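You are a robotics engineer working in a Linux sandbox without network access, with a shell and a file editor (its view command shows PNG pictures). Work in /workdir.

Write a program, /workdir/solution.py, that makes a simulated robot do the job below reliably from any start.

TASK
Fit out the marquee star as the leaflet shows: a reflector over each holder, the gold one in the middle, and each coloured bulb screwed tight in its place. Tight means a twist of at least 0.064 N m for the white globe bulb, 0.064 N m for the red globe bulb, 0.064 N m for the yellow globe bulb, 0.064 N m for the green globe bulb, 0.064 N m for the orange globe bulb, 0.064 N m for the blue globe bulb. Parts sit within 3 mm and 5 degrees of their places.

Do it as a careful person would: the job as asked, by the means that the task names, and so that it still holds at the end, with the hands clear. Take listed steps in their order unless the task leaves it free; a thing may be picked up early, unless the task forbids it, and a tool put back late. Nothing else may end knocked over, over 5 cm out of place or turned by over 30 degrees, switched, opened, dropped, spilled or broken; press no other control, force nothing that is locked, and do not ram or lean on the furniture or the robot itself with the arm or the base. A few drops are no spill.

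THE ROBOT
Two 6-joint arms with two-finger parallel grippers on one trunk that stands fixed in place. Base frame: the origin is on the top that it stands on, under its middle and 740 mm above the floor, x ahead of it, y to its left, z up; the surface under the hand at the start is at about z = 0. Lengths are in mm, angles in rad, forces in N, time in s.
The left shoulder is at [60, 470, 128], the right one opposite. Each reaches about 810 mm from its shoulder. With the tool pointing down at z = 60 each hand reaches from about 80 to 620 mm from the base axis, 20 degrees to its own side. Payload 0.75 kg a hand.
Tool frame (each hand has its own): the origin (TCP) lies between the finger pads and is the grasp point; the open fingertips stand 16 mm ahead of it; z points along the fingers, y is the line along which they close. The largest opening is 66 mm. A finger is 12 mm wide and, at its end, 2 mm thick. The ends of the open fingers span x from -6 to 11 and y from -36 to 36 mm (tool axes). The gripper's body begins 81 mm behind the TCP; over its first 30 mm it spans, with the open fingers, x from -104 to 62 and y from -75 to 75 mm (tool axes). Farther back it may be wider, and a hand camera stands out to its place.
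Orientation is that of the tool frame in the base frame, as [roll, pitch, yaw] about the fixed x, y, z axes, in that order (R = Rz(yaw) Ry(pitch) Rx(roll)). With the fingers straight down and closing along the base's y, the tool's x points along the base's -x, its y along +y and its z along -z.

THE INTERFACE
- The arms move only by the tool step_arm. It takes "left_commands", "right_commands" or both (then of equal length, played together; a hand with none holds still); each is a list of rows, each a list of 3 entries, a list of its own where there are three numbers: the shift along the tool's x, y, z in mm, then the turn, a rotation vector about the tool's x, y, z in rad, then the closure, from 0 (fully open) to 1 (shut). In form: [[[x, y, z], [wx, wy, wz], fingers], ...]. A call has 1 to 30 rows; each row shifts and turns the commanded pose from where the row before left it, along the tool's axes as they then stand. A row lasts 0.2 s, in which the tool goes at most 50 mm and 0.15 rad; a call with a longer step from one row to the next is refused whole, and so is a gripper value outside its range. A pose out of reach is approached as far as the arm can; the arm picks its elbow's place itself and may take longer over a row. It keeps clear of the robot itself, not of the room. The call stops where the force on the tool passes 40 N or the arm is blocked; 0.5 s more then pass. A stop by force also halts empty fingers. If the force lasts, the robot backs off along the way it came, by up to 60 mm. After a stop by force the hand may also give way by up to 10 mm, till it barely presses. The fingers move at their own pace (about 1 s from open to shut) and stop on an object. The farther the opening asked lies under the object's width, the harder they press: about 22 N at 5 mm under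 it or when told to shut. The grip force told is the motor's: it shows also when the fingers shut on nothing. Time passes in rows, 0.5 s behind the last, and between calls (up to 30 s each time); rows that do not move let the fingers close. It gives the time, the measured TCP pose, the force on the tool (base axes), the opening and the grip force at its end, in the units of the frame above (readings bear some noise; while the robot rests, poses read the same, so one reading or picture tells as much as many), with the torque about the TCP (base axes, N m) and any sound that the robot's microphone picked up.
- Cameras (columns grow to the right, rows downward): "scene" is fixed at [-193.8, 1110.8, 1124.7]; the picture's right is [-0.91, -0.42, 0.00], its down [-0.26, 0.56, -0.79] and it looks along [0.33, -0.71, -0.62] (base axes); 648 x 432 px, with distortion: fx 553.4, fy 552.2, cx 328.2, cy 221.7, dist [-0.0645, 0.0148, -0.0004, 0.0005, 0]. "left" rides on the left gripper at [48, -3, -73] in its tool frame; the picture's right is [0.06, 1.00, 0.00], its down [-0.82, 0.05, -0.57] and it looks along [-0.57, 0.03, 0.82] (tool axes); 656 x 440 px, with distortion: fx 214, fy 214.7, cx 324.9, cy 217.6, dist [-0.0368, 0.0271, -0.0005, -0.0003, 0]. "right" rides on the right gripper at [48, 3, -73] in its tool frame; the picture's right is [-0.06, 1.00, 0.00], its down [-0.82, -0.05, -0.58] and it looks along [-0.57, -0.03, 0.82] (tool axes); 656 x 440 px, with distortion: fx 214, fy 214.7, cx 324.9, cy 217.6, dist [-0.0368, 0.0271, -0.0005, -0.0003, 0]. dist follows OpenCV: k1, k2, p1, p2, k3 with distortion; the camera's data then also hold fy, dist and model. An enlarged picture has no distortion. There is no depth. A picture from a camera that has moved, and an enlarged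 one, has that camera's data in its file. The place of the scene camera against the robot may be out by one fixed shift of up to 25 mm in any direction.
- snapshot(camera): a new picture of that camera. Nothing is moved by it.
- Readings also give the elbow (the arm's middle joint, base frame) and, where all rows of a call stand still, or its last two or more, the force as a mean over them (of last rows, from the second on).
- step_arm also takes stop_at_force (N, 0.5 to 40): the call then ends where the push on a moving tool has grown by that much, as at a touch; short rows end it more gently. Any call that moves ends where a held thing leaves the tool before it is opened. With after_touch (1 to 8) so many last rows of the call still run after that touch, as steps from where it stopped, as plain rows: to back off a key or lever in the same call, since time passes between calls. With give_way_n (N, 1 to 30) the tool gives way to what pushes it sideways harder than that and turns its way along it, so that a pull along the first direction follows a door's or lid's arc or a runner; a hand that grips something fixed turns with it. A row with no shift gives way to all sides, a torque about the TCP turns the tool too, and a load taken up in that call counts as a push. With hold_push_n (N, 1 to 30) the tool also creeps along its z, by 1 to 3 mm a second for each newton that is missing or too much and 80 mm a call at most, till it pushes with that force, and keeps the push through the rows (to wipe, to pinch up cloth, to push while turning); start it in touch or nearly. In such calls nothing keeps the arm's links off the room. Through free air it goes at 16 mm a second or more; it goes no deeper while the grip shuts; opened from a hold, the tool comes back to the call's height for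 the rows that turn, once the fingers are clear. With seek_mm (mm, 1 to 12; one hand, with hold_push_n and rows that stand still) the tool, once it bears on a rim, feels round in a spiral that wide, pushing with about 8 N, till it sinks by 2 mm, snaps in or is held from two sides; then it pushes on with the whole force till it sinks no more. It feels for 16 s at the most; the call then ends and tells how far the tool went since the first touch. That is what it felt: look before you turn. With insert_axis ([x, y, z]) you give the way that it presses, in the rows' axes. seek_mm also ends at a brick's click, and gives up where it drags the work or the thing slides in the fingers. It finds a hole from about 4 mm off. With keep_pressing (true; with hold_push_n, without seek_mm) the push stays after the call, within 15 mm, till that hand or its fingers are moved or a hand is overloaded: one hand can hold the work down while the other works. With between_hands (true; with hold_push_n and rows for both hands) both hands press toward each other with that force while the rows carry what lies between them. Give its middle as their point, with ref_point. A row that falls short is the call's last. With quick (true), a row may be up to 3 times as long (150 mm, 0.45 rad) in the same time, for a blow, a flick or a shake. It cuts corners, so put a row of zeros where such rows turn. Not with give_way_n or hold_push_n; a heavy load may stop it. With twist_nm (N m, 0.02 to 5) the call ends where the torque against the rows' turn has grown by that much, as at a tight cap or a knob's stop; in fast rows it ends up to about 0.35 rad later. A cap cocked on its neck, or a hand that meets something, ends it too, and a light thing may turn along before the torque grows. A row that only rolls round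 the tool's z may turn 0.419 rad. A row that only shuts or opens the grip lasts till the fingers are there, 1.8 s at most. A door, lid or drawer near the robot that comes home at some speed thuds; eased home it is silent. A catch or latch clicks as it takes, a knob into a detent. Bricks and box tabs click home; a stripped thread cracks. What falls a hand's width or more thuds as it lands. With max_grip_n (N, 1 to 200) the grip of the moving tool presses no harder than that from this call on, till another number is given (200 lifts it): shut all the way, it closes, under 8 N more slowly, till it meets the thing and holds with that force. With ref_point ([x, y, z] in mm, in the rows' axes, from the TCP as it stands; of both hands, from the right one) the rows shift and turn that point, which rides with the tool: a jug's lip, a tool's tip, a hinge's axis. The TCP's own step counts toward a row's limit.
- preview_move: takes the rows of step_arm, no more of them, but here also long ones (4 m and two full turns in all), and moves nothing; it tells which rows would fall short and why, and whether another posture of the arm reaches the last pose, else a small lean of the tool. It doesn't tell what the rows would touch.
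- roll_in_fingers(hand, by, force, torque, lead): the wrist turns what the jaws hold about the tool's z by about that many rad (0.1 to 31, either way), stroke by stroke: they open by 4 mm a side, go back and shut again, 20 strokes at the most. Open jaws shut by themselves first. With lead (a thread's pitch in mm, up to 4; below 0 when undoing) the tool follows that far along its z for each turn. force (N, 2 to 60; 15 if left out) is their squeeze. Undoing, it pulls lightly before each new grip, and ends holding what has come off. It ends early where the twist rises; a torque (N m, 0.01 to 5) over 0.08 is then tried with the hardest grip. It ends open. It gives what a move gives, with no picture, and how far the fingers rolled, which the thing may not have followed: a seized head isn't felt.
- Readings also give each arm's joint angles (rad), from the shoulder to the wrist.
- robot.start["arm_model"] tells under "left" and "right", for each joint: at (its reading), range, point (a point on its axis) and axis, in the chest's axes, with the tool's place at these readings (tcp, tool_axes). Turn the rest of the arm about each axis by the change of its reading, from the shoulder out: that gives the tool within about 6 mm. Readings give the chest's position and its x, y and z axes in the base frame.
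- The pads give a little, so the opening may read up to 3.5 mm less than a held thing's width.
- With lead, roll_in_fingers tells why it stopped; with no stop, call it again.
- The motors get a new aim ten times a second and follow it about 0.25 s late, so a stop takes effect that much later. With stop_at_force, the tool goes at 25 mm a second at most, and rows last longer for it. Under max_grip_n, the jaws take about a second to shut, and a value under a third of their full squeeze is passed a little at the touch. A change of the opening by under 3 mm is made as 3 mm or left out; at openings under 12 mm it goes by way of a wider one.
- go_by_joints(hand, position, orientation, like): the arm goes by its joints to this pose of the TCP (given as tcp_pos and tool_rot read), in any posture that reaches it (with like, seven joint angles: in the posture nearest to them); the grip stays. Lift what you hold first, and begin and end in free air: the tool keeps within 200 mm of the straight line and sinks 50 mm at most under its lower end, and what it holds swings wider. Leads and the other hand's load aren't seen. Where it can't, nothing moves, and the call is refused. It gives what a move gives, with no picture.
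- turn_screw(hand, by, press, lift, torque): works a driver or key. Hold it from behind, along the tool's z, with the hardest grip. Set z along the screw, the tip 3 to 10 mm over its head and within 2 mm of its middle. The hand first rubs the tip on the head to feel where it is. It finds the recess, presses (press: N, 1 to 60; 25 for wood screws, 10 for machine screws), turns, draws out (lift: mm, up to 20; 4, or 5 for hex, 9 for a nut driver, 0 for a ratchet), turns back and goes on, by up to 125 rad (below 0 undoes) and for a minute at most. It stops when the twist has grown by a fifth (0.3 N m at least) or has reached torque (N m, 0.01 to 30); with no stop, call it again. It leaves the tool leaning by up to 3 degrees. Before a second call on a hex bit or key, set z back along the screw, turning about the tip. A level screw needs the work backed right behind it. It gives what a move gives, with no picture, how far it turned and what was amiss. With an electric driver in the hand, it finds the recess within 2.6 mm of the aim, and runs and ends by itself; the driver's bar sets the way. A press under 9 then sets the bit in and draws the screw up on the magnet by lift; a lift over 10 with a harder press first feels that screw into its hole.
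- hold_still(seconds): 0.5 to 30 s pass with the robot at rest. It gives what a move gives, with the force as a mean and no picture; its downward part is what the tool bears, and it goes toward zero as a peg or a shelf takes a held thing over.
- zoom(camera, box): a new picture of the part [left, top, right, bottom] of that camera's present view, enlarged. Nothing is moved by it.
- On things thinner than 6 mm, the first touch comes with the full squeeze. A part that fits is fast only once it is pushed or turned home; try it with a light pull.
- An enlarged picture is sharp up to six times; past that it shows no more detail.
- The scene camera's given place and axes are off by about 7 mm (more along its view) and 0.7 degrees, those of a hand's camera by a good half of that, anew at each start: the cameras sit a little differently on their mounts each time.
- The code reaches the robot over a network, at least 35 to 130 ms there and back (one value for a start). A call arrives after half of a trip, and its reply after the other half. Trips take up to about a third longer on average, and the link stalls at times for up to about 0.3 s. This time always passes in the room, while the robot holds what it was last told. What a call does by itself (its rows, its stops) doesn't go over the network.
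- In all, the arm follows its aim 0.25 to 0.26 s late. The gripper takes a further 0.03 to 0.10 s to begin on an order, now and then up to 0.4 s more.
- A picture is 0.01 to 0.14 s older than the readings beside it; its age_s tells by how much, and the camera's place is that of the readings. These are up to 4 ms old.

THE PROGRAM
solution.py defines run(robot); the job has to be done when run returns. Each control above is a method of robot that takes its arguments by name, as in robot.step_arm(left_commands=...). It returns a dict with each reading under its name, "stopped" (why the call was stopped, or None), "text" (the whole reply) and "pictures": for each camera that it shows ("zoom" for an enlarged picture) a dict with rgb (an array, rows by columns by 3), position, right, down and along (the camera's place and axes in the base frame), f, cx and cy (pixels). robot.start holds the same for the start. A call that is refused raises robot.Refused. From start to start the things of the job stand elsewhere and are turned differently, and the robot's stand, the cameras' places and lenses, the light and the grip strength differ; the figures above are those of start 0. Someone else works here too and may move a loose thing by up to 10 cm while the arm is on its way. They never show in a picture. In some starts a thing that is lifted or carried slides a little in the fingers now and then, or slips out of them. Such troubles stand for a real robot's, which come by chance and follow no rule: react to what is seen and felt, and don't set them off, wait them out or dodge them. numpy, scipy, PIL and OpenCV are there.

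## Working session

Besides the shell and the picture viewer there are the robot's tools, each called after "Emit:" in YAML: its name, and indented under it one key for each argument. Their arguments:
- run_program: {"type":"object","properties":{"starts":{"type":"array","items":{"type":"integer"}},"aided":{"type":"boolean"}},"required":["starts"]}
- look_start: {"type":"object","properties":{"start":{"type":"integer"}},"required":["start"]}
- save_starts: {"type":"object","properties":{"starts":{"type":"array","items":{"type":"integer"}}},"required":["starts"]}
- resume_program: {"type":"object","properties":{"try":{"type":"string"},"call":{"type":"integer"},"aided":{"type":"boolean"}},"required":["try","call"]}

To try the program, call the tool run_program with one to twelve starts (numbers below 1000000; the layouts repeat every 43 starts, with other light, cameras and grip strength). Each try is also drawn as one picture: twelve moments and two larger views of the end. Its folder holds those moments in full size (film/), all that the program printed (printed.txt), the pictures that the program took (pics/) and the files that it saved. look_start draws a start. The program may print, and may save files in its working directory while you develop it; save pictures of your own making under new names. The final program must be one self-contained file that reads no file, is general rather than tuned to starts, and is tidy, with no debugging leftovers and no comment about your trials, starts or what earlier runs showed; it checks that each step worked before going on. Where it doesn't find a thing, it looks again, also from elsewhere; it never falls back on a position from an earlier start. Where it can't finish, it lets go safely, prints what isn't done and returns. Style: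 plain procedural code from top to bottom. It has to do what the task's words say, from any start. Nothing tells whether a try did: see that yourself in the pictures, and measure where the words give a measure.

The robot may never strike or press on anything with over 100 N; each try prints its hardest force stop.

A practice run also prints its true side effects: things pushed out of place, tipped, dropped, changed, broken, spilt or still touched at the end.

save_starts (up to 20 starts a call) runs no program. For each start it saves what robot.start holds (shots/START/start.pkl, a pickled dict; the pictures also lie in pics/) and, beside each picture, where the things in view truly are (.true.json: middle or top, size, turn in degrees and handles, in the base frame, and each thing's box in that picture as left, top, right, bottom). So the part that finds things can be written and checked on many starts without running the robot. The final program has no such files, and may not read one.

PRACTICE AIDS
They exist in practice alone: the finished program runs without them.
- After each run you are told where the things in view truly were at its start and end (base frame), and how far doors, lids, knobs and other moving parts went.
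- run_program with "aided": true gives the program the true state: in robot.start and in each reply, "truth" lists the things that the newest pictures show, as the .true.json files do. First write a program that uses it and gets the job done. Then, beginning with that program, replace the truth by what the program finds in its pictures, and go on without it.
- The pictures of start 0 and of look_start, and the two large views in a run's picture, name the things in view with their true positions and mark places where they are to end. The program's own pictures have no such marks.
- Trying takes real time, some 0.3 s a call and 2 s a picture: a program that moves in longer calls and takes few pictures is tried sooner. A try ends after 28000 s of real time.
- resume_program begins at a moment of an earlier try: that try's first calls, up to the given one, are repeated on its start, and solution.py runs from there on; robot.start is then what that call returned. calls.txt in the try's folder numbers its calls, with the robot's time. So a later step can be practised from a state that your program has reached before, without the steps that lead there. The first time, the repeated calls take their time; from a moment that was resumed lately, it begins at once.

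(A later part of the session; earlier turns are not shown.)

```bash
cd /workdir; cat src/b_camera.py src/c_things.py
```

```text
# ---------------------------------------------------------------- pictures and edges

# The three edges that outline a finger, as corners in the tool frame with the gripper open.
FINGER = np.array([[13.45, 47.35, -11.2], [8.4, 33.26, 16.7], [-1.6, 33.0, 15.7], [-20.27, 38.22, -35.2]])


def as_picture(data, hand, zoom=1.0):
    arm = arms[hand]
    return {'hand': hand, 'q': arm['q'], 'width': arm['width'], 'zoom': zoom,
            'rgb': cv2.GaussianBlur(data['rgb'].astype(np.float32), (0, 0), 0.6 + 0.1 * zoom) + 1,
            'f': np.array([data['f'], data.get('fy', data['f'])]), 'centre': np.array([data['cx'], data['cy']]) - 0.5,
            'dist': np.array(data.get('dist', np.zeros(5)), float), 'pose': true_pose(hand) @ arm['mount']}


def snap(robot, hand):
    return as_picture(robot.snapshot(camera=hand)['pictures'][hand], hand)


def enlarge(robot, picture, point, radius):
    """An enlarged picture of what lies within radius of a point of the picture just taken."""
    height, width = picture['rgb'].shape[:2]
    middle = np.nan_to_num(project(picture, point))
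    half = np.clip(radius * picture['f'][0] / norm(point - picture['pose'][:3, 3]), 45, 160) * np.array([1.48, 1])
    middle = np.clip(middle, half, [width, height] - half)
    box = np.r_[middle - half, middle + half].round().astype(int).tolist()
    data = robot.zoom(camera=picture['hand'], box=box)['pictures']['zoom']
    return as_picture(data, picture['hand'], data['f'] / picture['f'][0])


def project(picture, points, pose=None):
    """Pixels of points; NaN for those behind the camera or far outside its view."""
    pose = picture['pose'] if pose is None else pose
    local = (points - pose[:3, 3]) @ pose[:3, :3]
    depth = np.where(local[..., 2] > 0.4 * norm(local), local[..., 2], np.nan)
    x, y = local[..., 0] / depth, local[..., 1] / depth
    k1, k2, p1, p2 = picture['dist'][:4]
    r2 = x * x + y * y
    radial = 1 + r2 * (k1 + r2 * k2)
    return np.stack([x * radial + 2 * p1 * x * y + p2 * (r2 + 2 * x * x),
                     y * radial + p1 * (r2 + 2 * y * y) + 2 * p2 * x * y], -1) * picture['f'] + picture['centre']


def sample(image, pixels):
    flat = np.nan_to_num(pixels, nan=-9).reshape(-1, 2).astype(np.float32)
    padded = np.resize(flat, (len(flat) // 1000 + 1, 1000, 2))
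    values = cv2.remap(image, padded, None, cv2.INTER_LINEAR, borderMode=cv2.BORDER_REPLICATE)
    return values.reshape(-1, *image.shape[2:])[:len(flat)].reshape(pixels.shape[:-1] + image.shape[2:])


def finger_corners(width):
    corners = FINGER - Y * (OPEN - min(width, OPEN)) / 2
    return np.array([corners, corners[::-1] * [1, -1, 1]])


def clear_view(picture):
    """A mask of the pixels that the hand's own fingers do not cover."""
    if 'clear' not in picture:
        mask = np.ones(picture['rgb'].shape[:2], np.uint8)
        right, left = project(picture, finger_corners(picture['width']), arms[picture['hand']]['mount'])
        for (far, tip, heel, low), side in ((right, 1), (left[::-1], -1)):
            outline = [far, tip, heel, low + 3 * (low - heel), [side * 9000, 9000], [side * 9000, far[1] - 150]]
            cv2.fillPoly(mask, [np.int32(outline)], 0)
        mask[[0, -1]] = mask[:, [0, -1]] = 0
        picture['clear'] = cv2.erode(mask, np.ones((3, 3), np.uint8), iterations=int(2 + picture['zoom']))
    return picture['clear']


def in_view(picture, pixels):
    return sample(clear_view(picture), pixels) > 0


def is_white(rgb):
    return (rgb.min(-1) > 0.55 * rgb.max(-1)) & (rgb[..., 1] > 80)


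def is_red(rgb):
    return (rgb[..., 0] > 1.6 * rgb[..., 1]) & (rgb[..., 1] < 1.6 * rgb[..., 2]) & (rgb[..., 0] > 35)


def is_wood(rgb):
    return (rgb[..., 0] > 1.45 * rgb[..., 2]) & (rgb[..., 0] < 1.8 * rgb[..., 1]) & (rgb[..., 1] > 1.1 * rgb[..., 2])


def is_mat(rgb):
    return (rgb[..., 0] < 1.25 * rgb[..., 2]) & (rgb[..., 2] < 1.6 * rgb[..., 0]) & (rgb.max(-1) < 150)


# Kinds of edge: from the colours inside and outside and the slope across, its strength and whether it is one.
def star_edge(inner, outer, slope):
    return -slope[..., 1], is_white(inner) & is_red(outer)


def holder_edge(inner, outer, slope):
    return slope[..., 0], (inner.max(-1) < 70) & (outer[..., 0] > 2 * inner[..., 0]) & ~is_red(inner)


def mat_edge(inner, outer, slope):
    return slope[..., 0], is_mat(inner) & is_wood(outer)


def rack_edge(inner, outer, slope):
    return -slope[..., 0], is_wood(inner) & is_mat(outer)


def hole_edge(inner, outer, slope):
    return slope[..., 0], is_wood(outer) & (inner[..., 0] < 0.75 * outer[..., 0])


def finger_edge(inner, outer, slope):
    return slope.mean(-1), inner.max(-1) < 110


def any_edge(inner, outer, slope):
    return norm(slope) / 1.7, True


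def curve_normals(pixels):
    """Outward normals of curves that run counter-clockwise round their inside."""
    along = np.gradient(pixels, axis=-2)
    return unit(np.stack([-along[..., 1], along[..., 0]], -1))


def find_edges(picture, kind, pixels, normals, reach):
    """For each pixel, how far along its normal the edge lies; NaN where there is none."""
    side = int(4 + picture['zoom'])
    count = int(2 * reach) + 1
    steps = np.arange(-count - side, count + side + 1) * 0.5
    places = pixels[:, None] + steps[:, None] * normals[:, None]
    profile = ndimage.gaussian_filter1d(sample(picture['rgb'], places), 1.0, axis=1)
    slope = np.gradient(profile, 0.5, axis=1)[:, side:-side]
    strength, fitting = kind(profile[:, :-2 * side], profile[:, 2 * side:], slope)
    if kind is not finger_edge:
        fitting = fitting & in_view(picture, places[:, side:-side])
    before, here, after = strength[:, :-2], strength[:, 1:-1], strength[:, 2:]
    steps = steps[side + 1:-side - 1]
    peaks = (here > before) & (here >= after) & (here > 2.0) & fitting[:, 1:-1]
    scores = peaks * np.sqrt(np.abs(here)) * np.exp(-(steps / reach) ** 2)
    best = np.arange(len(pixels)), scores.argmax(1)
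    fine = 0.25 * (before - after)[best] / np.minimum((before - 2 * here + after)[best], -1e-6)
    return np.where(scores[best] > 0, steps[best[1]] + fine, np.nan)


def fit_edges(model, mean, cov, reaches, start=None):
    """Moves a model's curves onto the edges in its pictures, held back by a prior.

    model(x) lists (picture, kind of edge, curves in pixels). Returns x, its covariance and,
    per entry, how many points lie on an edge and how many are in view."""
    values, vectors = np.linalg.eigh(cov)
    root = vectors * np.sqrt(np.maximum(values, 1e-14))
    v = np.zeros(len(mean)) if start is None else np.linalg.solve(root, start - mean)

    def all_pixels(entries):
        return np.concatenate([curves.reshape(-1, 2) for _, _, curves in entries])

    for reach in reaches:
        entries = model(mean + root @ v)
        normals = [curve_normals(curves).reshape(-1, 2) for _, _, curves in entries]
        gaps, scales, shown = [], [], []
        for (picture, kind, curves), normal in zip(entries, normals):
            pixels, scale = curves.reshape(-1, 2), picture['zoom'] ** (0.5 if reach < 3 else 1)
            seen = np.isfinite(normal[:, 0]) & (kind is finger_edge or in_view(picture, pixels))
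            gap = np.full(len(pixels), np.nan)
            if seen.any():
                gap[seen] = find_edges(picture, kind, pixels[seen], normal[seen], reach * scale)
            gaps.append(gap)
            scales.append(np.full(len(gap), scale))
            shown.append(seen.sum())
        here, normals, scales = all_pixels(entries), np.concatenate(normals), np.concatenate(scales)
        slopes = np.stack([((all_pixels(model(mean + root @ v + 1e-4 * column)) - here) * normals).sum(1) * 1e4
                           for column in root.T], 1) / scales[:, None]
        gap = np.concatenate(gaps) / scales
        used = np.isfinite(gap) & np.isfinite(slopes).all(1)
        gap, slopes, step = np.where(used, gap, 0), np.where(used[:, None], slopes, 0), np.zeros(len(v))
        for spread in reach * np.array([1.0, 0.5, 0.3, 0.2, 0.2]):
            weights = used / (1 + ((gap - slopes @ step) / spread) ** 2) ** 1.5 / (2 * spread) ** 2
            information = slopes.T @ (slopes * weights[:, None]) + np.eye(len(v))
            step = np.linalg.solve(information, slopes.T @ (weights * gap) - v)
        v = v + step
    close = np.split(used & (np.abs(gap - slopes @ step) < 0.7), np.cumsum([len(g) for g in gaps])[:-1])
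    counts = np.array([[part.sum() for part in close], shown]).T
    return mean + root @ v, root @ np.linalg.inv(information) @ root.T, counts


def calibrate_mount(hand, pictures):
    """Finds where the camera sits on the gripper from the outline of the open fingers."""
    picture = dict(pictures[0], rgb=np.max([p['rgb'] for p in pictures], 0))
    corners = finger_corners(OPEN)
    edges = lines(corners[:, :-1].reshape(-1, 3), corners[:, 1:].reshape(-1, 3), 12, 0.15)
    mount = arms[hand]['mount']
    normals = curve_normals(project(picture, edges, mount))
    shifts = np.mgrid[-14:15, -14:15, -14:15:2].reshape(3, -1).T
    pixels = project(picture, edges[:, ::2] - shifts[:, None, None], mount)
    light = ndimage.gaussian_filter(np.log(picture['rgb'].mean(2) + 15), 1.3)
    contrast = sample(light, pixels + 2 * normals[:, ::2]) - sample(light, pixels - 2 * normals[:, ::2])
    start = np.r_[shifts[np.clip(contrast, -0.3, 0.5).sum((1, 2)).argmax()], 0, 0, 0]

    def moved(x):
        return frame(x[:3]) @ mount @ frame(rotvec=x[3:])

    x, _, counts = fit_edges(lambda x: [(picture, finger_edge, project(picture, edges, moved(x)))], np.zeros(6),
                             np.diag(np.r_[[6.0] * 3, [0.35 * DEG] * 3] ** 2), (4, 2.5, 1.5, 1.5), start)
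    arms[hand]['mount'] = moved(x)
    for picture in pictures:
        picture.pop('clear', None)
    return counts[0, 0] > 0.5 * counts[0, 1]


# ---------------------------------------------------------------- the star and the board

FACE_Z, RIM_Z, HOLDER_Z, MAT_Z, RACK_Z = 36.8, 40.7, 51.7, 11.2, 26.0
HOLDER_RADIUS, RACK_HOLE_RADIUS = 9.8, 6.3

# In the star's frame x points to the hanger. Holder 0 is the middle one, the others run counter-clockwise.
STAR_CORNERS = heading(np.arange(10) * 36 * DEG) * np.array([146.0, 74.0] * 5)[:, None]
HOLDERS = np.vstack([np.zeros(3), heading(np.arange(5) * FIFTH) * 81.8]) + Z * HOLDER_Z
HANGER = X * 158
COLOURS = ('white', 'red', 'yellow', 'green', 'orange', 'blue')

SQUARE = np.array([[1, -1, 0], [1, 1, 0], [-1, 1, 0], [-1, -1, 0]])
BOARD_FROM_STAR = np.array([21.7, 0, 0])
MAT_HALF, RACK_HALF = np.array([154, 364, 0]), np.array([124.7, 16.75, 0])
RACKS = np.array([[0, -214.7, 0], [0, -319.7, 0]])
RACK_HOLES = (RACKS[:, None] + np.outer([-95, 0, 95], X)).reshape(-1, 3) + Z * RACK_Z
CIRCLE = heading(np.linspace(0, 2 * np.pi, 17))

# The parts: each a dict with kind, colour, pose (its z is the part's axis) and seat, its pose on the star or None.
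things = []


def is_seated(thing):
    return thing['kind'] == 'reflector' and thing['seat'] is not None


def placed(part, state=None):
    x, y, yaw = (belief['mean'] if state is None else state)[part]
    return frame([x, y, 0], Z * yaw)


def wall_edges(corners, eye, z_from_inside, z_from_outside, count):
    """The outline of a low wall: its foot or its top, by the side that the camera is on."""
    ends = np.roll(corners, -1, 0)
    inside = np.cross(ends - corners, eye - corners)[:, 2] > 0
    return lines(corners, ends, count) + np.where(inside, z_from_inside, z_from_outside)[:, None, None] * Z


def landmarks(picture, over_reflectors, camera, state):
    """The edges of the star and the board in a masked picture, and those that show over the seated reflectors."""
    on_star, on_board = inverse(placed(STAR, state)) @ camera, inverse(placed(BOARD, state)) @ camera
    away = HOLDERS - on_star[:3, 3]
    far_halves = heading(np.arctan2(away[:, 1], away[:, 0])[:, None] + np.linspace(-1.6, 1.6, 13))
    racks = [wall_edges(rack + SQUARE * RACK_HALF, on_board[:3, 3], RACK_Z, MAT_Z, 12) for rack in RACKS]
    rims = [carry(thing['seat'], CIRCLE * radius) for thing in things if is_seated(thing) for radius in (RIM_OUTER, RIM_INNER)]
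    curves = ((picture, star_edge, on_star, wall_edges(STAR_CORNERS, on_star[:3, 3], FACE_Z, RIM_Z, 16)),
              (over_reflectors, holder_edge, on_star, HOLDERS[:, None] + HOLDER_RADIUS * far_halves),
              (picture, mat_edge, on_board, wall_edges(SQUARE * MAT_HALF, on_board[:3, 3], MAT_Z, MAT_Z, 50)),
              (picture, rack_edge, on_board, np.concatenate(racks)),
              (picture, hole_edge, on_board, RACK_HOLES[:, None] + RACK_HOLE_RADIUS * CIRCLE),
              (over_reflectors, any_edge, on_star, np.reshape(rims, (-1, len(CIRCLE), 3))))
    entries = []
    for shown, kind, pose, points in curves:
        pixels = project(shown, points, pose)
        if pose is on_star:
            pixels[unit(pose[:3, 3] - points)[..., 2] < 0.25] = np.nan
        entries.append((shown, kind, pixels))
    return entries


def without_things(picture, hide):
    """The picture with those things masked out as well."""
    mask = clear_view(picture).copy()
    for thing in hide:
        for points in body_of(thing):
            pixels = project(picture, carry(thing['pose'], points))
            if np.isfinite(pixels).all():
                cv2.fillConvexPoly(mask, cv2.convexHull(np.int32(pixels.round())), 0)
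    return dict(picture, clear=mask)


def locate(picture, reaches=(9, 4), kinds=6, star_at=None):
    """Corrects the estimate by the landmarks in a picture; returns the counts of edge points."""
    hand, q = picture['hand'], picture['q']
    torques = gravity_torques(hand, q)
    cov = belief['cov'].copy()
    cov[ARM[hand], ARM[hand]][SLACK, SLACK] += np.diag(SLACK_SPREAD ** 2) * 0.2
    cov[STAR, STAR] += np.diag([0.1, 0.1, 0.0005]) ** 2
    free = np.r_[ARM[hand], STAR, BOARD]
    prior = cov[np.ix_(free, free)]
    masked = without_things(picture, things), without_things(picture, [thing for thing in things if not is_seated(thing)])

    def model(x):
        state = belief['mean'].copy()
        state[free] = x
        return landmarks(*masked, true_pose(hand, q, state, torques) @ arms[hand]['mount'], state)[:kinds]

    start = belief['mean'].copy()
    if star_at is not None:
        start[STAR] = star_at
    rough = fit_edges(lambda x: model(x)[:5], belief['mean'][free], prior, reaches, start[free])[0]
    x, posterior, counts = fit_edges(model, belief['mean'][free], prior, (2, 1.5), rough)
    gain = np.linalg.solve(prior, cov[free]).T
    belief['mean'] = belief['mean'] + gain @ (x - belief['mean'][free])
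    cov -= gain @ (prior - posterior) @ gain.T
    belief['cov'] = (cov + cov.T) / 2
    picture['pose'] = true_pose(hand, q) @ arms[hand]['mount']
    return counts


def search_star(picture):
    """The x, y and yaw (but for fifths of a turn) at which a white star with a red rim fits best."""
    cell, corner = 3.0, np.array([-50.0, -600.0])
    ground = np.dstack([*(np.mgrid[:300, :400] * cell + corner[:, None, None]), np.full((300, 400), FACE_Z)])
    pixels = project(picture, ground)
    colours, seen = sample(picture['rgb'], pixels), in_view(picture, pixels)
    white, red = np.float32(is_white(colours) & seen), np.float32(is_red(colours) & seen)
    best = (-np.inf,)
    for yaw in np.arange(0, 72, 4) * DEG:
        shape = np.zeros((121, 121), np.uint8)
        cv2.fillPoly(shape, [np.int32(carry(turn(Z, yaw), STAR_CORNERS)[:, 1::-1] / cell + 60.5)], 1)
        rim = np.float32(cv2.dilate(shape, np.ones((3, 3), np.uint8), iterations=4) - shape)
        score = cv2.filter2D(white, -1, shape - 2 * rim) + cv2.filter2D(red, -1, rim - shape)
        at = np.unravel_index(score.argmax(), score.shape)
        best = max(best, (score[at], *(np.array(at) * cell + corner), yaw))
    return np.array(best[1:])


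def catch_star(picture, spread):
    """Searches a picture for the star, which may lie off its believed place by spread (mm, mm, rad)."""
    before = {key: value.copy() for key, value in belief.items()}
    picture['pose'] = true_pose(picture['hand'], picture['q']) @ arms[picture['hand']]['mount']
    spot = search_star(picture)
    spot[2] += np.round((belief['mean'][STAR][2] - spot[2]) / FIFTH) * FIFTH
    belief['cov'][STAR, STAR] += np.diag(spread) ** 2
    found, shown = locate(picture, (20, 10, 5), 1, spot)[0]
    if found < max(70, 0.7 * shown):
        belief.update(before)
        return False
    return True


def find_hanger(picture):
    """Turns the star's frame to the point with the hanger's black mark; tells whether the picture shows it."""
    spots = np.array([[r, side, FACE_Z] for r in (120, 124, 128, 132) for side in (-1.5, 1.5)])
    pixels = project(picture, np.array([carry(placed(STAR) @ turn(Z, k * FIFTH), spots) for k in range(5)]))
    light = np.log(sample(picture['rgb'], pixels)[..., 1]).mean(1)
    light[~in_view(picture, pixels).all(1)] = np.inf
    darkest, second, _, fourth, _ = np.sort(light)
    if np.isinf(fourth) or second - darkest < 0.3:
        return False
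    belief['mean'][STAR][2] += light.argmin() * FIFTH
    return True


def doubt_star(shift):
    """Allows for the star having been pushed along by about so many mm."""
    belief['cov'][STAR, STAR] += np.diag([shift, shift, shift / 150]) ** 2


def expect_board():
    """Looks for the board under the star from now on."""
    belief['mean'][BOARD] = belief['mean'][STAR] + placed(STAR)[:3, :3] @ BOARD_FROM_STAR
    belief['cov'][BOARD] = belief['cov'][STAR]
    belief['cov'][:, BOARD] = belief['cov'][:, STAR]
    belief['cov'][BOARD, BOARD] += np.diag([10, 10, 0.03]) ** 2


# ---------------------------------------------------------------- bulbs and reflectors

# A bulb's origin is the middle of its globe, and its cap points along -z.
GLOBE, COLLAR_END, CAP_END = 19.8, 23.9, 35.8
# The collar and the cap, each as the radii and depths of the circles that bound it.
COLLAR, CAP = np.array([[9.0, 18.5], [9.0, COLLAR_END]]), np.array([[5.85, 24.5], [5.85, 33.0], [4.0, CAP_END]])
# A reflector's origin is the middle of its rim, and its bowl opens along +z.
RIM_OUTER, RIM_INNER, BOWL_DEPTH = 25.0, 22.5, 17.0
# Radius and depth of the rim's two edges, the foot of the inner wall, the hole and the foot of the outer wall.
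BOWL_CIRCLES = [(RIM_OUTER, 0), (RIM_INNER, 0), (RIM_INNER, 7.25), (10.5, 13.0), (RIM_OUTER, 9.3)]

BALL = np.concatenate([CIRCLE * np.cos(a) + Z * np.sin(a) for a in np.linspace(-1.4, 1.4, 8)])


def body_of(thing):
    """Convex clouds of points that cover a thing with a little to spare, in its own frame."""
    if thing['kind'] == 'bulb':
        return BALL * (GLOBE + 2.5), np.vstack([CIRCLE * 11 - Z * 20, CIRCLE * 8 - Z * (CAP_END + 1)])
    return (np.vstack([CIRCLE * (RIM_OUTER + 2) + Z * 2, CIRCLE * (RIM_OUTER + 2) - Z * BOWL_DEPTH]),)


def limbs(centres, eye, radius=GLOBE, count=48):
    """The outlines of balls as the eye sees them."""
    distance, toward = norm(eye - centres)[:, None, None], unit(eye - centres)[:, None]
    across = unit(np.cross([0.6, 0.8, 0], toward))
    ring = heading(np.linspace(0, 2 * np.pi, count))
    ring = ring[:, :1] * across + ring[:, 1:2] * np.cross(toward, across)
    return centres[:, None] + radius * (ring * np.sqrt(np.abs(1 - (radius / distance) ** 2)) + toward * radius / distance)


def behind_globe(points, eye):
    sight = points - eye
    return norm(eye + sight * np.clip(-(sight @ eye) / (sight ** 2).sum(-1), 0, 1)[..., None]) < GLOBE + 0.4


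def behind_collar(points, eye):
    crossing = points + (eye - points) * (-COLLAR_END - points[..., 2:]) / np.maximum(eye[2] - points[..., 2:], 1e-3)
    return (points[..., 2] < -COLLAR_END - 0.1) & (norm(crossing[..., :2]) < COLLAR[0, 0] + 0.3)


def stem_outline(eye):
    """The outline of a bulb's collar and cap for an eye in the bulb's frame; NaN where the bulb hides it."""
    facing, curves = np.arctan2(eye[1], eye[0]), []
    for circles in (COLLAR, CAP):
        (radius, top), (_, bottom) = circles[:2]
        half = np.arccos(radius / max(np.hypot(eye[0], eye[1]), radius))
        left, right = radius * heading(facing + np.array([-half, half]))
        curves += list(lines(np.array([left - Z * top, right - Z * bottom]),
                             np.array([left - Z * bottom, right - Z * top]), 9))
        side, round_end = heading(facing + np.pi / 2), np.linspace(-1.25, 1.25, 9)[:, None]
        outwards = np.sin(round_end) * side + np.cos(round_end) * unit(np.cross(side, eye + Z * bottom))
        farthest = circles[(norm(outwards[:, :2])[:, None] * circles[:, 0] - outwards[:, 2:] * circles[:, 1]).argmax(1)]
        curves.append(unit(outwards * [1, 1, 0]) * farthest[:, :1] - Z * farthest[:, 1:])
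    curves = np.array(curves)
    curves[behind_globe(curves, eye) | behind_collar(curves, eye)] = np.nan
    return curves


def bowl_outline(eye):
    """The circles that a reflector shows to an eye in its frame; NaN where its own wall hides them."""
    ring = heading(np.arctan2(eye[1], eye[0]) + np.linspace(0, 2 * np.pi, 36))
    curves = np.array([ring * radius - Z * depth for radius, depth in BOWL_CIRCLES])
    at_rim = norm(curves + (eye - curves) * (-curves[..., 2:] / np.maximum(eye[2] - curves[..., 2:], 1)))
    curves[2:4][at_rim[2:4] > RIM_INNER - 0.7] = np.nan
    curves[4][at_rim[4] < RIM_OUTER + 0.7] = np.nan
    return curves


def outline(kind, pose, picture):
    """The edges that a thing at this pose shows in a picture, as entries for fit_edges."""
    camera = inverse(pose) @ picture['pose']
    eye = camera[:3, 3]
    curves = [limbs(np.zeros((1, 3)), eye), stem_outline(eye)] if kind == 'bulb' else [bowl_outline(eye)]
    return [(picture, any_edge, project(picture, points, camera)) for points in curves]


def fit_thing(kind, pose, pictures, shift, tilt, reaches):
    """Refines a pose that is known to within shift (mm) and tilt (rad); also gives the counts of edge points.

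    The pose is that in the last picture; in each of the others it may be a little shifted."""
    def moved(x):
        return frame(x[:3]) @ pose @ frame(rotvec=np.r_[x[3:5], 0])

    def model(x):
        shifts = np.r_[x[5:], 0, 0, 0].reshape(-1, 3)
        return [entry for picture, by in zip(pictures, shifts) for entry in outline(kind, frame(by) @ moved(x), picture)]

    spread = np.r_[np.broadcast_to(shift, 3), tilt, tilt, np.full(3 * len(pictures) - 3, 2.0)]
    x, _, counts = fit_edges(model, np.zeros(len(spread)), np.diag(spread ** 2), reaches)
    return moved(x), counts.reshape(len(pictures), -1, 2).sum(0)


def grain(image, seen, blur):
    """Which way the edges of an image run, as doubled angles, weak and strong edges counting nearly alike."""
    dx, dy = cv2.Sobel(image, -1, 1, 0) / 8, cv2.Sobel(image, -1, 0, 1) / 8
    doubled = np.dstack([(dx * dx - dy * dy).sum(2), 2 * (dx * dy).sum(2)])
    weight = seen / ((dx * dx + dy * dy).sum(2) + 25)
    return cv2.GaussianBlur(np.float32(doubled * weight[..., None]), (0, 0), blur)


def evidence(picture, pixels, blur):
    """How well curves (..., curve, point, 2) run along the edges of a picture."""
    if ('grain', blur) not in picture:
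        picture['grain', blur] = grain(picture['rgb'], clear_view(picture), blur * picture['zoom'])
    x, y = np.moveaxis(curve_normals(pixels), -1, 0)
    local = sample(picture['grain', blur], pixels)
    return np.nansum(local[..., 0] * (x * x - y * y) + local[..., 1] * 2 * x * y, (-1, -2))


def search_reflector(pictures, near, span=14):
    """The pose of a reflector that lies flat or leans near a point, and the share of its edges that were found."""
    spots = np.mgrid[-span:span + 1:2, -span:span + 1:2, :1].reshape(3, -1).T
    lies = [(height + BOWL_DEPTH, 0, 0) for height in (0, MAT_Z)]
    lies += [(height, tilt * DEG, way * DEG) for height, tilt in ((22.5, 25), (23, 32), (23, 41), (33, 27))
             for way in range(0, 360, 24)]
    rated = []
    for height, tilt, way in lies:
        pose = frame([near[0], near[1], height], heading(way) * tilt)
        score = 0
        for picture in pictures:
            curves = carry(pose, bowl_outline(carry(inverse(pose), picture['pose'][:3, 3]))[:, ::2])
            score = score + evidence(picture, project(picture, curves + spots[:, None, None]), 1.3)
        rated.append((score.max(), frame(spots[score.argmax()]) @ pose))
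    rated.sort(key=lambda entry: -entry[0])
    fits = [fit_thing('reflector', pose, pictures, 3, 0.15, (4, 2.5, 1.5, 1, 1)) for _, pose in rated[:5]]
    pose, counts = max(fits, key=lambda fit: fit[1][0, 0])
    return pose, counts[0, 0] / max(counts[0, 1], 60)


# Per bulb colour: the range of hue (degrees) and of saturation.
TINTS = {'white': (-180, 180, 0.0, 0.36), 'red': (-20, 11, 0.65, 1), 'orange': (13, 30, 0.79, 1),
         'yellow': (35, 65, 0.74, 1), 'green': (85, 175, 0.3, 1), 'blue': (-165, -110, 0.42, 1)}


def has_tint(rgb, colour):
    hsv = cv2.cvtColor(np.float32(rgb).reshape(-1, 1, 3), cv2.COLOR_RGB2HSV).reshape(rgb.shape)
    hue = (hsv[..., 0] + 180) % 360 - 180
    low, high, least, most = TINTS[colour]
    return ((hue > low) & (hue < high) & (hsv[..., 1] >= least) & (hsv[..., 1] <= most)
            & (hsv[..., 2] > (105 if colour == 'white' else 45)))


def tinted_share(picture, colour, centres, scales):
    """For each centre: the share of rings, scaled from a globe's outline, with that colour; and the share in view."""
    if colour not in picture:
        picture[colour] = np.float32(has_tint(picture['rgb'], colour))
    rings = [limbs(centres, picture['pose'][:3, 3], GLOBE * scale, int(16 * scale) + 1)[:, 1:] for scale in scales]
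    pixels = project(picture, np.concatenate(rings, 1))
    seen = in_view(picture, pixels)
    return (sample(picture[colour], pixels) * seen).sum(1) / np.maximum(seen.sum(1), 1), seen.mean(1)


def globe_likeness(picture, colour, centres):
    """For each centre: the share of a globe's disc with that colour, less the share of a ring round it."""
    inside, seen = tinted_share(picture, colour, centres, (0.35, 0.8))
    return np.where(seen > 0.5, inside - tinted_share(picture, colour, centres, (1.25,))[0], np.nan)


def spots_round(centre, span, step):
    return np.mgrid[-span:span + 0.1:step, -span:span + 0.1:step, :1].reshape(3, -1).T + centre


def fit_globe(picture, colour, near, depth=16, span=6):
    """The centre of a globe near a point, and the share of its outline that was found."""
    eye = picture['pose'][:3, 3]
    along_sight = frame(near) @ swing(Z, eye - near)
    centres = carry(along_sight, np.vstack([spots_round(Z * z, span, 1) for z in np.arange(-depth, depth + 1, 4)]))
    contrast = tinted_share(picture, colour, centres, (0.75,))[0] - tinted_share(picture, colour, centres, (1.12,))[0]
    inner, outer = (project(picture, limbs(centres, eye, GLOBE + side)) for side in (-0.5, 0.7))
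    steps = norm(sample(picture['rgb'], inner) - sample(picture['rgb'], outer)) * in_view(picture, outer)
    score = np.sqrt(steps).mean(1) + 3 * contrast
    fits = [fit_edges(lambda x: [(picture, any_edge, project(picture, limbs(carry(along_sight, x[None]), eye)))],
                      carry(inverse(along_sight), start), np.diag([2, 2, 8]) ** 2, (3, 2, 1.2, 1))
            for start in (near, centres[score.argmax()])]
    x, _, counts = max(fits, key=lambda fit: fit[2][0, 0])
    return carry(along_sight, x), counts[0, 0] / max(counts[0, 1], 24)


def find_globe(picture, colour, near):
    """The centre of a globe that is at or close to a point; None if it is not there."""
    centre, share = fit_globe(picture, colour, near, 8, 6)
    tinted = tinted_share(picture, colour, centre[None], (0.35, 0.8))[0] > 0.4
    return centre if share > (0.5 if tinted else 0.7) else None


def search_globe(pictures, colour, near, span=32):
    """The centre of a globe of that colour near a point, from a picture and its enlargement; None if there is none."""
    centres = spots_round(np.array([near[0], near[1], np.clip(near[2], 27, 42)]), span, 2)
    likeness = np.nan_to_num(globe_likeness(pictures[0], colour, centres))
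    rough = centres[likeness > likeness.max() - 0.04].mean(0)
    centre, share = fit_globe(pictures[-1], colour, rough)
    return centre if likeness.max() > 0.45 and share > 0.5 else None


def search_axis(pictures, centres, colour, axes):
    """The pose of a bulb, with an axis near one of these, whose globe each picture shows at its centre."""
    stem = np.array([[side * radius, 0, -depth] for radius, depth in ((5.5, 21), (3, 27), (3, 31)) for side in (-1, 0, 1)])
    rated = []
    for axis in axes:
        score = 0
        for picture, centre in zip(pictures, centres):
            pose = frame(centre) @ swing(Z, axis)
            eye = carry(inverse(pose), picture['pose'][:3, 3])
            score += evidence(picture, project(picture, carry(pose, stem_outline(eye))), 1.0)
            points = carry(turn(Z, np.arctan2(eye[1], eye[0]) + np.pi / 2), stem)
            pixels = project(picture, carry(pose, points))
            seen = in_view(picture, pixels) & ~behind_globe(points, eye)
            rgb = sample(picture['rgb'], pixels)
            score += 2 * (seen[:3] * (has_tint(rgb[:3], colour) - 0.7)).sum()
            score -= 1.5 * (seen[3:] * has_tint(rgb[3:], colour)).sum() * (colour != 'white')
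        rated.append((score, axis))
    rated.sort(key=lambda entry: -entry[0])
    fits = [fit_thing('bulb', frame(centres[-1]) @ swing(Z, axis), pictures, 1, 0.12, (3, 2, 1.2, 1)) for _, axis in rated[:4]]
    return max(fits, key=lambda fit: fit[1][1, 0] - 0.2 * fit[1][1, 1])


def axes_between(least, most, spacing=8 * DEG):
    """Directions whose tilt from upright lies between two angles."""
    return [heading(way) * np.sin(tilt) + Z * np.cos(tilt) for tilt in np.arange(least, most + 0.01, spacing)
            for way in np.linspace(0, 2 * np.pi, int(2 * np.pi * np.sin(tilt) / spacing) + 1, endpoint=False)]
```

```bash
cd /workdir; cat src/d_paths.py src/e_search.py
```

```text
# ---------------------------------------------------------------- keeping clear

def box_points(low, high, spacing=16):
    axes = [np.linspace(a, b, int((b - a) / spacing) + 2) for a, b in zip(low, high)]
    points = np.stack(np.meshgrid(*axes), -1).reshape(-1, 3)
    return points[((points == low) | (points == high)).sum(1) >= 2]


# The gripper in the tool frame: its rail, its camera and the box opposite; and one finger, with y from its pad.
GRIPPER_BODY = np.vstack([box_points([-25, -75, -111], [25, 75, -72]), box_points([25, -12, -110], [62, 12, -68]),
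                          box_points([-104, -25, -135], [-25, 25, -81])])
FINGER_BODY = np.array([[-2, 0, 16], [9, 0, 17], [-2, 3, 16], [9, 3, 16], [-8, 2, 2], [12, 2, 2], [-5, 9, 2], [11, 9, 2],
                        [-12, 3, -11], [17, 3, -11], [-8, 15, -11], [14, 15, -11], [-21, 5, -35], [25, 5, -35],
                        [-12, 26, -35], [15, 26, -35], [-22, 36, -58], [22, 36, -58]], float)


def arm_balls(hand, q):
    """Centres and radii of balls that cover the forearm and the wrist."""
    _, elbow, wrist, tool = links(hand, q)
    centres = [np.linspace(elbow[:3, 3], wrist[:3, 3], 6), np.linspace(wrist[:3, 3], carry(tool, -Z * 125), 3)]
    return np.vstack(centres), 40.0


def gripper_points(width):
    finger = FINGER_BODY + Y * width / 2
    return np.vstack([GRIPPER_BODY, finger, finger * [1, -1, 1]])


def box_distance(points, middle, half):
    outside = np.abs(points - middle) - half
    return norm(np.maximum(outside, 0)) + np.minimum(outside.max(-1), 0)


def upright_distance(sideways, above):
    return np.hypot(np.maximum(sideways, 0), np.maximum(above, 0)) + np.minimum(np.maximum(sideways, above), 0)


def star_distance(points):
    """Sideways distance from the star's body, for points in its frame."""
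    angle = np.abs((np.arctan2(points[..., 1], points[..., 0]) + 36 * DEG) % (72 * DEG) - 36 * DEG)
    folded = heading(angle) * norm(points[..., :2])[..., None] - STAR_CORNERS[0]
    side = STAR_CORNERS[1] - STAR_CORNERS[0]
    beside = folded - side * np.clip(folded @ side / (side @ side), 0, 1)[..., None]
    return norm(beside) * np.sign(beside @ np.cross(side, Z)) - 5


def thing_distance(thing, points):
    local = carry(inverse(thing['pose']), points)
    radius, height = norm(local[..., :2]), local[..., 2]
    if thing['kind'] == 'bulb':
        return np.minimum(norm(local) - GLOBE, upright_distance(radius - 8, np.abs(height + 25) - 10.5))
    return upright_distance(radius - RIM_OUTER, np.abs(height + BOWL_DEPTH / 2) - BOWL_DEPTH / 2)


def scene_distance(points, ignore=()):
    """How far points are from the table and all on it; the leaflet and the room beside the board count as solid."""
    on_board, on_star = carry(inverse(placed(BOARD)), points), carry(inverse(placed(STAR)), points)
    height, beside_star = points[..., 2], star_distance(on_star)
    distances = [height, box_distance(on_board, 0, MAT_HALF + [6, 6, MAT_Z]),
                 upright_distance(beside_star, height - FACE_Z),
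                 upright_distance(np.abs(beside_star + 2.5) - 2.5, height - RIM_Z),
                 upright_distance(norm((on_star[..., None, :] - HOLDERS)[..., :2]).min(-1) - HOLDER_RADIUS,
                                  height - HOLDER_Z),
                 upright_distance(norm((on_star - HANGER)[..., :2]) - 18, height - 32),
                 upright_distance(np.abs(on_board[..., 1]) - 250, 0.94 * (172 - on_board[..., 0]) + 0.34 * height),
                 upright_distance(430 - on_board[..., 1], height - 95),
                 norm(points[..., :2]) - 70]
    distances += [box_distance(on_board, rack, RACK_HALF + Z * RACK_Z) for rack in RACKS]
    distances += [thing_distance(thing, points) for thing in things if not any(thing is other for other in ignore)]
    return np.min(distances, 0)


def clearance(hand, q, width, ignore=(), load=None):
    """The least gap that the arm, and the load that it holds, leave at this posture; the fingertips need less."""
    tool = true_pose(hand, q)
    points = gripper_points(width)
    credit = np.interp(points[:, 2], [-35, 2, 16], [0, 4, 7])
    if load is not None:
        points = np.vstack([points] + [carry(load['grip'], cloud[::3]) for cloud in body_of(load)])
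    points = carry(tool, points)
    centres, radius = arm_balls(hand, q)
    other = other_hand(hand)
    others = np.vstack([arm_balls(other, arms[other]['q'])[0], carry(true_pose(other), gripper_points(OPEN)[::4])])
    gaps = scene_distance(np.vstack([points, centres]), (*ignore, load))
    gaps[:len(credit)] += credit
    gaps[len(points):] -= radius
    between = norm(np.vstack([points[::3], centres])[:, None] - others).min() - 2 * radius
    return min(gaps.min(), between)


def travel(robot, hand, pose, margin=15):
    """Goes to a pose through free air, over what is in the way."""
    arm = arms[hand]
    start, goal = arm['q'], readings_for(hand, pose)

    def gap(q):
        return clearance(hand, q, arm['width'], load=arm['held'])

    needed = min(margin, gap(start) - 1, gap(goal) - 1)
    ways = []
    for rise in (0, 0.08, 0.16, 0.26, 0.38):
        lift = np.array([0, -rise, 0, 0, 0, 0])
        way = [start + lift, goal + lift, goal] if rise else [goal]
        least = min(gap(q) for a, b in zip([start] + way, way) for q in pieces(hand, a, b, 25))
        ways.append((least, way))
        if least >= needed:
            break
    stopped = drive(robot, hand, max(ways, key=lambda entry: entry[0])[1])
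    require(not stopped, stopped)


def choose_pose(hand, candidates, width, ignore=(), least=8, room=0.05):
    """Of (cost, pose) pairs, the cheapest that leaves the least gap and joint room; the pose is None if there is none."""
    rated = []
    for cost, pose in candidates:
        q = readings_for(hand, pose)
        if joint_room(q) > room:
            rated.append((cost + 3 * max(0.4 - joint_room(q), 0) + 0.03 * np.abs(q - arms[hand]['q']).sum(), q, pose))
    best = (np.inf, None)
    for cost, q, pose in sorted(rated, key=lambda entry: entry[0]):
        if cost >= best[0]:
            break
        gap = clearance(hand, q, width, ignore)
        cost += 0.12 * max(max(least, 8) + 6 - gap, 0)
        if gap > least and cost < best[0]:
            best = (cost, pose)
    return best


def outward(hand, point):
    return np.arctan2(*(point - SHOULDER[hand])[1::-1])


def viewpoint(hand, point, distance, facing=None, dip=0.0):
    """A pose from which the camera, facing that way and dipped by so much, sees a point ahead of the fingers."""
    out = outward(hand, point)
    facing = out if facing is None else facing
    return choose_pose(hand, [
        (abs(lean) * 2 + abs(roll) + extra / 40,
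         tool_pose(point, out, lean) @ frame(rotvec=Z * (out - facing + roll)) @ turn(Y, -dip) @ frame(-Z * (distance + extra)))
        for lean in np.array([0, 10, -10, 20, 30, 45]) * DEG for roll in (0, 0.6, -0.6, 1.2, -1.2)
        for extra in (0, 30, 60)], OPEN, least=14)[1]


def look(robot, hand, point=None, radius=45):
    """Takes a picture, and an enlarged one of a point; corrects the estimate by them."""
    pictures = [snap(robot, hand)]
    held = arms[hand]['held']
    if held is not None:
        held['pose'] = true_pose(hand) @ held['grip']
    kl(pictures[0])  # DEV
    counts = locate(pictures[0])
    say('look', hand, pictures[0].get('call'), counts.ravel())  # DEV
    for thing in things:
        if thing['seat'] is not None:
            thing['pose'] = placed(STAR) @ thing['seat']
    if held is not None:
        held['pose'] = true_pose(hand) @ held['grip']
    if point is not None:
        pictures.append(enlarge(robot, pictures[0], point, radius))
    return pictures


# ---------------------------------------------------------------- looking round

SIDE = {'left': 1, 'right': -1}
# High places from which a hand looks across the table: x, y toward its own side, and its turn toward the other side.
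LOOKOUTS = [(280, 230, 20), (340, 130, 55), (340, 50, 90), (260, 30, 60), (420, 60, 110), (300, -20, 75),
            (380, 200, 0), (220, 120, 40)]
# Places of the board from above which all the parts show, and further ones for a part that has gone astray.
STATIONS = [(-175, 360), (0, 360), (175, 360), (-150, -300), (0, -300), (150, -300), (150, -510), (0, -510), (-150, -510)]
MORE_STATIONS = [(-190, 240), (-60, 240), (100, 260), (60, 110), (-80, 110), (-190, 60), (-190, -100), (-60, -90),
                 (70, -100), (90, -200), (-90, -200), (-200, -260), (-80, -410), (80, -410), (210, -400)]


def lookout(hand, x, y, turned):
    position = np.array([x, y * SIDE[hand], 225])
    yaw = outward(hand, position)
    return tool_pose(position, yaw, 8 * DEG) @ turn(Z, yaw + SIDE[hand] * turned * DEG)


def park(robot, hand):
    """Takes a hand up and to its own side."""
    travel(robot, hand, lookout(hand, 230, 330, 30))


def use(robot, hand):
    """Gets the other hand out of this one's way."""
    other = other_hand(hand)
    if SIDE[other] * true_pose(other)[1, 3] < 250 or true_pose(other)[2, 3] < 150:
        park(robot, other)


def get_bearings(robot):
    """Finds where each camera sits, and from the star how far each arm's readings are out."""
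    for hand in HANDS:
        drive(robot, hand, [readings_for(hand, lookout(hand, 230, 330, 30))])
    for hand in HANDS:
        pictures, mounted = [], False
        for place in LOOKOUTS:
            drive(robot, hand, [readings_for(hand, lookout(hand, *place))])
            pictures.append(snap(robot, hand))
            mounted = mounted or (len(pictures) >= 3 and calibrate_mount(hand, pictures))
            if mounted and catch_star(pictures[-1], [0, 0, 0]) and (hand == 'right' or find_hanger(pictures[-1])):
                break
        else:
            raise RuntimeError('the star was not found')
        if hand == 'left':
            expect_board()
        for picture in pictures[::-1] + pictures:
            locate(picture)
        park(robot, hand)


def table_grid(cell, height):
    """Points of the table round the board."""
    x, y = np.mgrid[-300:300:cell, -600:520:cell]
    return carry(placed(BOARD), np.dstack([x, y, np.full(x.shape, height)]))


def steepness(picture, points):
    """A weight for how squarely from above a picture sees each point."""
    sight = picture['pose'][:3, 3] - points
    return (sight[..., 2] / norm(sight)) ** 4


def ring_places(pictures):
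    """Places where edges run round in rings of a reflector's size, the clearest first."""
    cell = 1.5
    ground = table_grid(cell, 22.0)
    rows, columns = np.mgrid[-18:19, -18:19] * cell
    radius, doubled = np.hypot(rows, columns), 2 * np.arctan2(rows, columns)
    ring = ((radius > 7) & (radius < 27)) / np.maximum(radius, 1)
    ring = np.float32(ring / ring.sum())
    total, weight = 0, 0.1
    for picture in pictures:
        pixels = project(picture, ground)
        seen = in_view(without_things(picture, things), pixels)
        edges = grain(sample(picture['rgb'], pixels), seen, 0.8)
        total += steepness(picture, ground) * (cv2.filter2D(edges[..., 0], -1, ring * np.cos(doubled))
                                               + cv2.filter2D(edges[..., 1], -1, ring * np.sin(doubled)))
        weight += steepness(picture, ground) * cv2.filter2D(np.float32(seen), -1, ring)
    score = total / weight
    peaks = (score == ndimage.maximum_filter(score, 21)) & (score > 0.15)
    return ground[peaks][np.argsort(-score[peaks])]


def spot_globe(pictures, colour):
    """The place that looks most like a globe of that colour in all pictures, and how much."""
    centres = np.vstack([table_grid(4.0, height).reshape(-1, 3) for height in (20.0, 31.0, 43.0, 54.0, 68.0)])
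    pixels = [project(picture, centres) for picture in pictures]
    tinted = np.any([has_tint(sample(picture['rgb'], at), colour) & in_view(picture, at)
                     for picture, at in zip(pictures, pixels)], 0)
    centres = centres[tinted & (scene_distance(centres, things) > 12)]
    if not len(centres):
        return None, 0
    likeness = np.array([globe_likeness(picture, colour, centres) for picture in pictures])
    weights = np.array([steepness(picture, centres) for picture in pictures]) * np.isfinite(likeness)
    score = np.nansum(likeness * weights, 0) / (weights.sum(0) + 0.05)
    return centres[score.argmax()], score.max()


def best_views(pictures, point, count):
    """The pictures that show a place best."""
    return sorted(pictures, key=lambda p: -steepness(p, point) * in_view(p, project(p, point + CIRCLE * 25)).mean() ** 3
                  / norm(p['pose'][:3, 3] - point))[:count]


def metal_of(pictures, pose):
    """A gold reflector shows far less blue, against its red, than a silver one that mirrors the wood."""
    points = carry(pose, np.vstack([CIRCLE * 23.7, CIRCLE * 20 - Z * 8.5, CIRCLE * 16 - Z * 10.5]))
    colours = []
    for picture in pictures:
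        pixels = project(picture, points)
        colours += list(sample(picture['rgb'], pixels)[in_view(picture, pixels)])
    red, _, blue = np.transpose(colours) + 3
    return 'gold' if np.percentile(blue / red, 10) < 0.34 else 'silver'


def parts(kind, colour=None):
    return [thing for thing in things if thing['kind'] == kind and colour in (None, thing['colour'])]


def forget(thing):
    things[:] = [other for other in things if other is not thing]


def take_stock(pictures):
    """Adds the loose parts that the pictures show."""
    for colour in COLOURS:
        if not parts('bulb', colour):
            centre, likeness = spot_globe(pictures, colour)
            say('spotted', colour, centre, '%.2f' % likeness)  # DEV
            if likeness > 0.35:
                things.append({'kind': 'bulb', 'colour': colour, 'pose': frame(centre), 'seat': None})
    if len(parts('reflector')) == len(HOLDERS):
        return
    fits = [search_reflector(best_views(pictures, place, 2), place, 10) for place in ring_places(pictures)[:24]]
    for pose, share in sorted(fits, key=lambda fit: -fit[1]):
        apart = all(norm(thing['pose'][:3, 3] - pose[:3, 3]) > 20 for thing in things)
        if share > 0.48 and apart and len(parts('reflector')) < len(HOLDERS):
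            say('spotted reflector', pose[:3, 3], 'tilt %.0f share %.2f' % (tilt_of(pose) / DEG, share))  # DEV
            metal = metal_of(best_views(pictures, pose[:3, 3], 2), pose)
            things.append({'kind': 'reflector', 'colour': metal, 'pose': pose, 'seat': None})


def survey(robot, stations):
    """Looks straight down on these places of the board, each hand on its side, and takes stock of the loose parts."""
    pictures = []
    for hand in HANDS:
        use(robot, hand)
        for x, y in stations:
            if (y > 0) == (hand == 'left'):
                pose = viewpoint(hand, carry(placed(BOARD), [x, y, 20]), 170, -SIDE[hand] * np.pi / 2)
                if pose is not None:
                    travel(robot, hand, pose)
                    pictures += look(robot, hand)
    things[:] = [thing for thing in things if thing['seat'] is not None]
    take_stock(pictures)


def loose_parts(robot, kind, colour):
    """The loose parts of that kind and colour; if none is known, the table is searched."""
    for stations in ([], STATIONS, STATIONS + MORE_STATIONS):
        if stations:
            survey(robot, stations)
        found = [thing for thing in parts(kind, colour) if thing['seat'] is None]
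        if found:
            return found
    raise RuntimeError('no %s %s was found' % (colour, kind))
```

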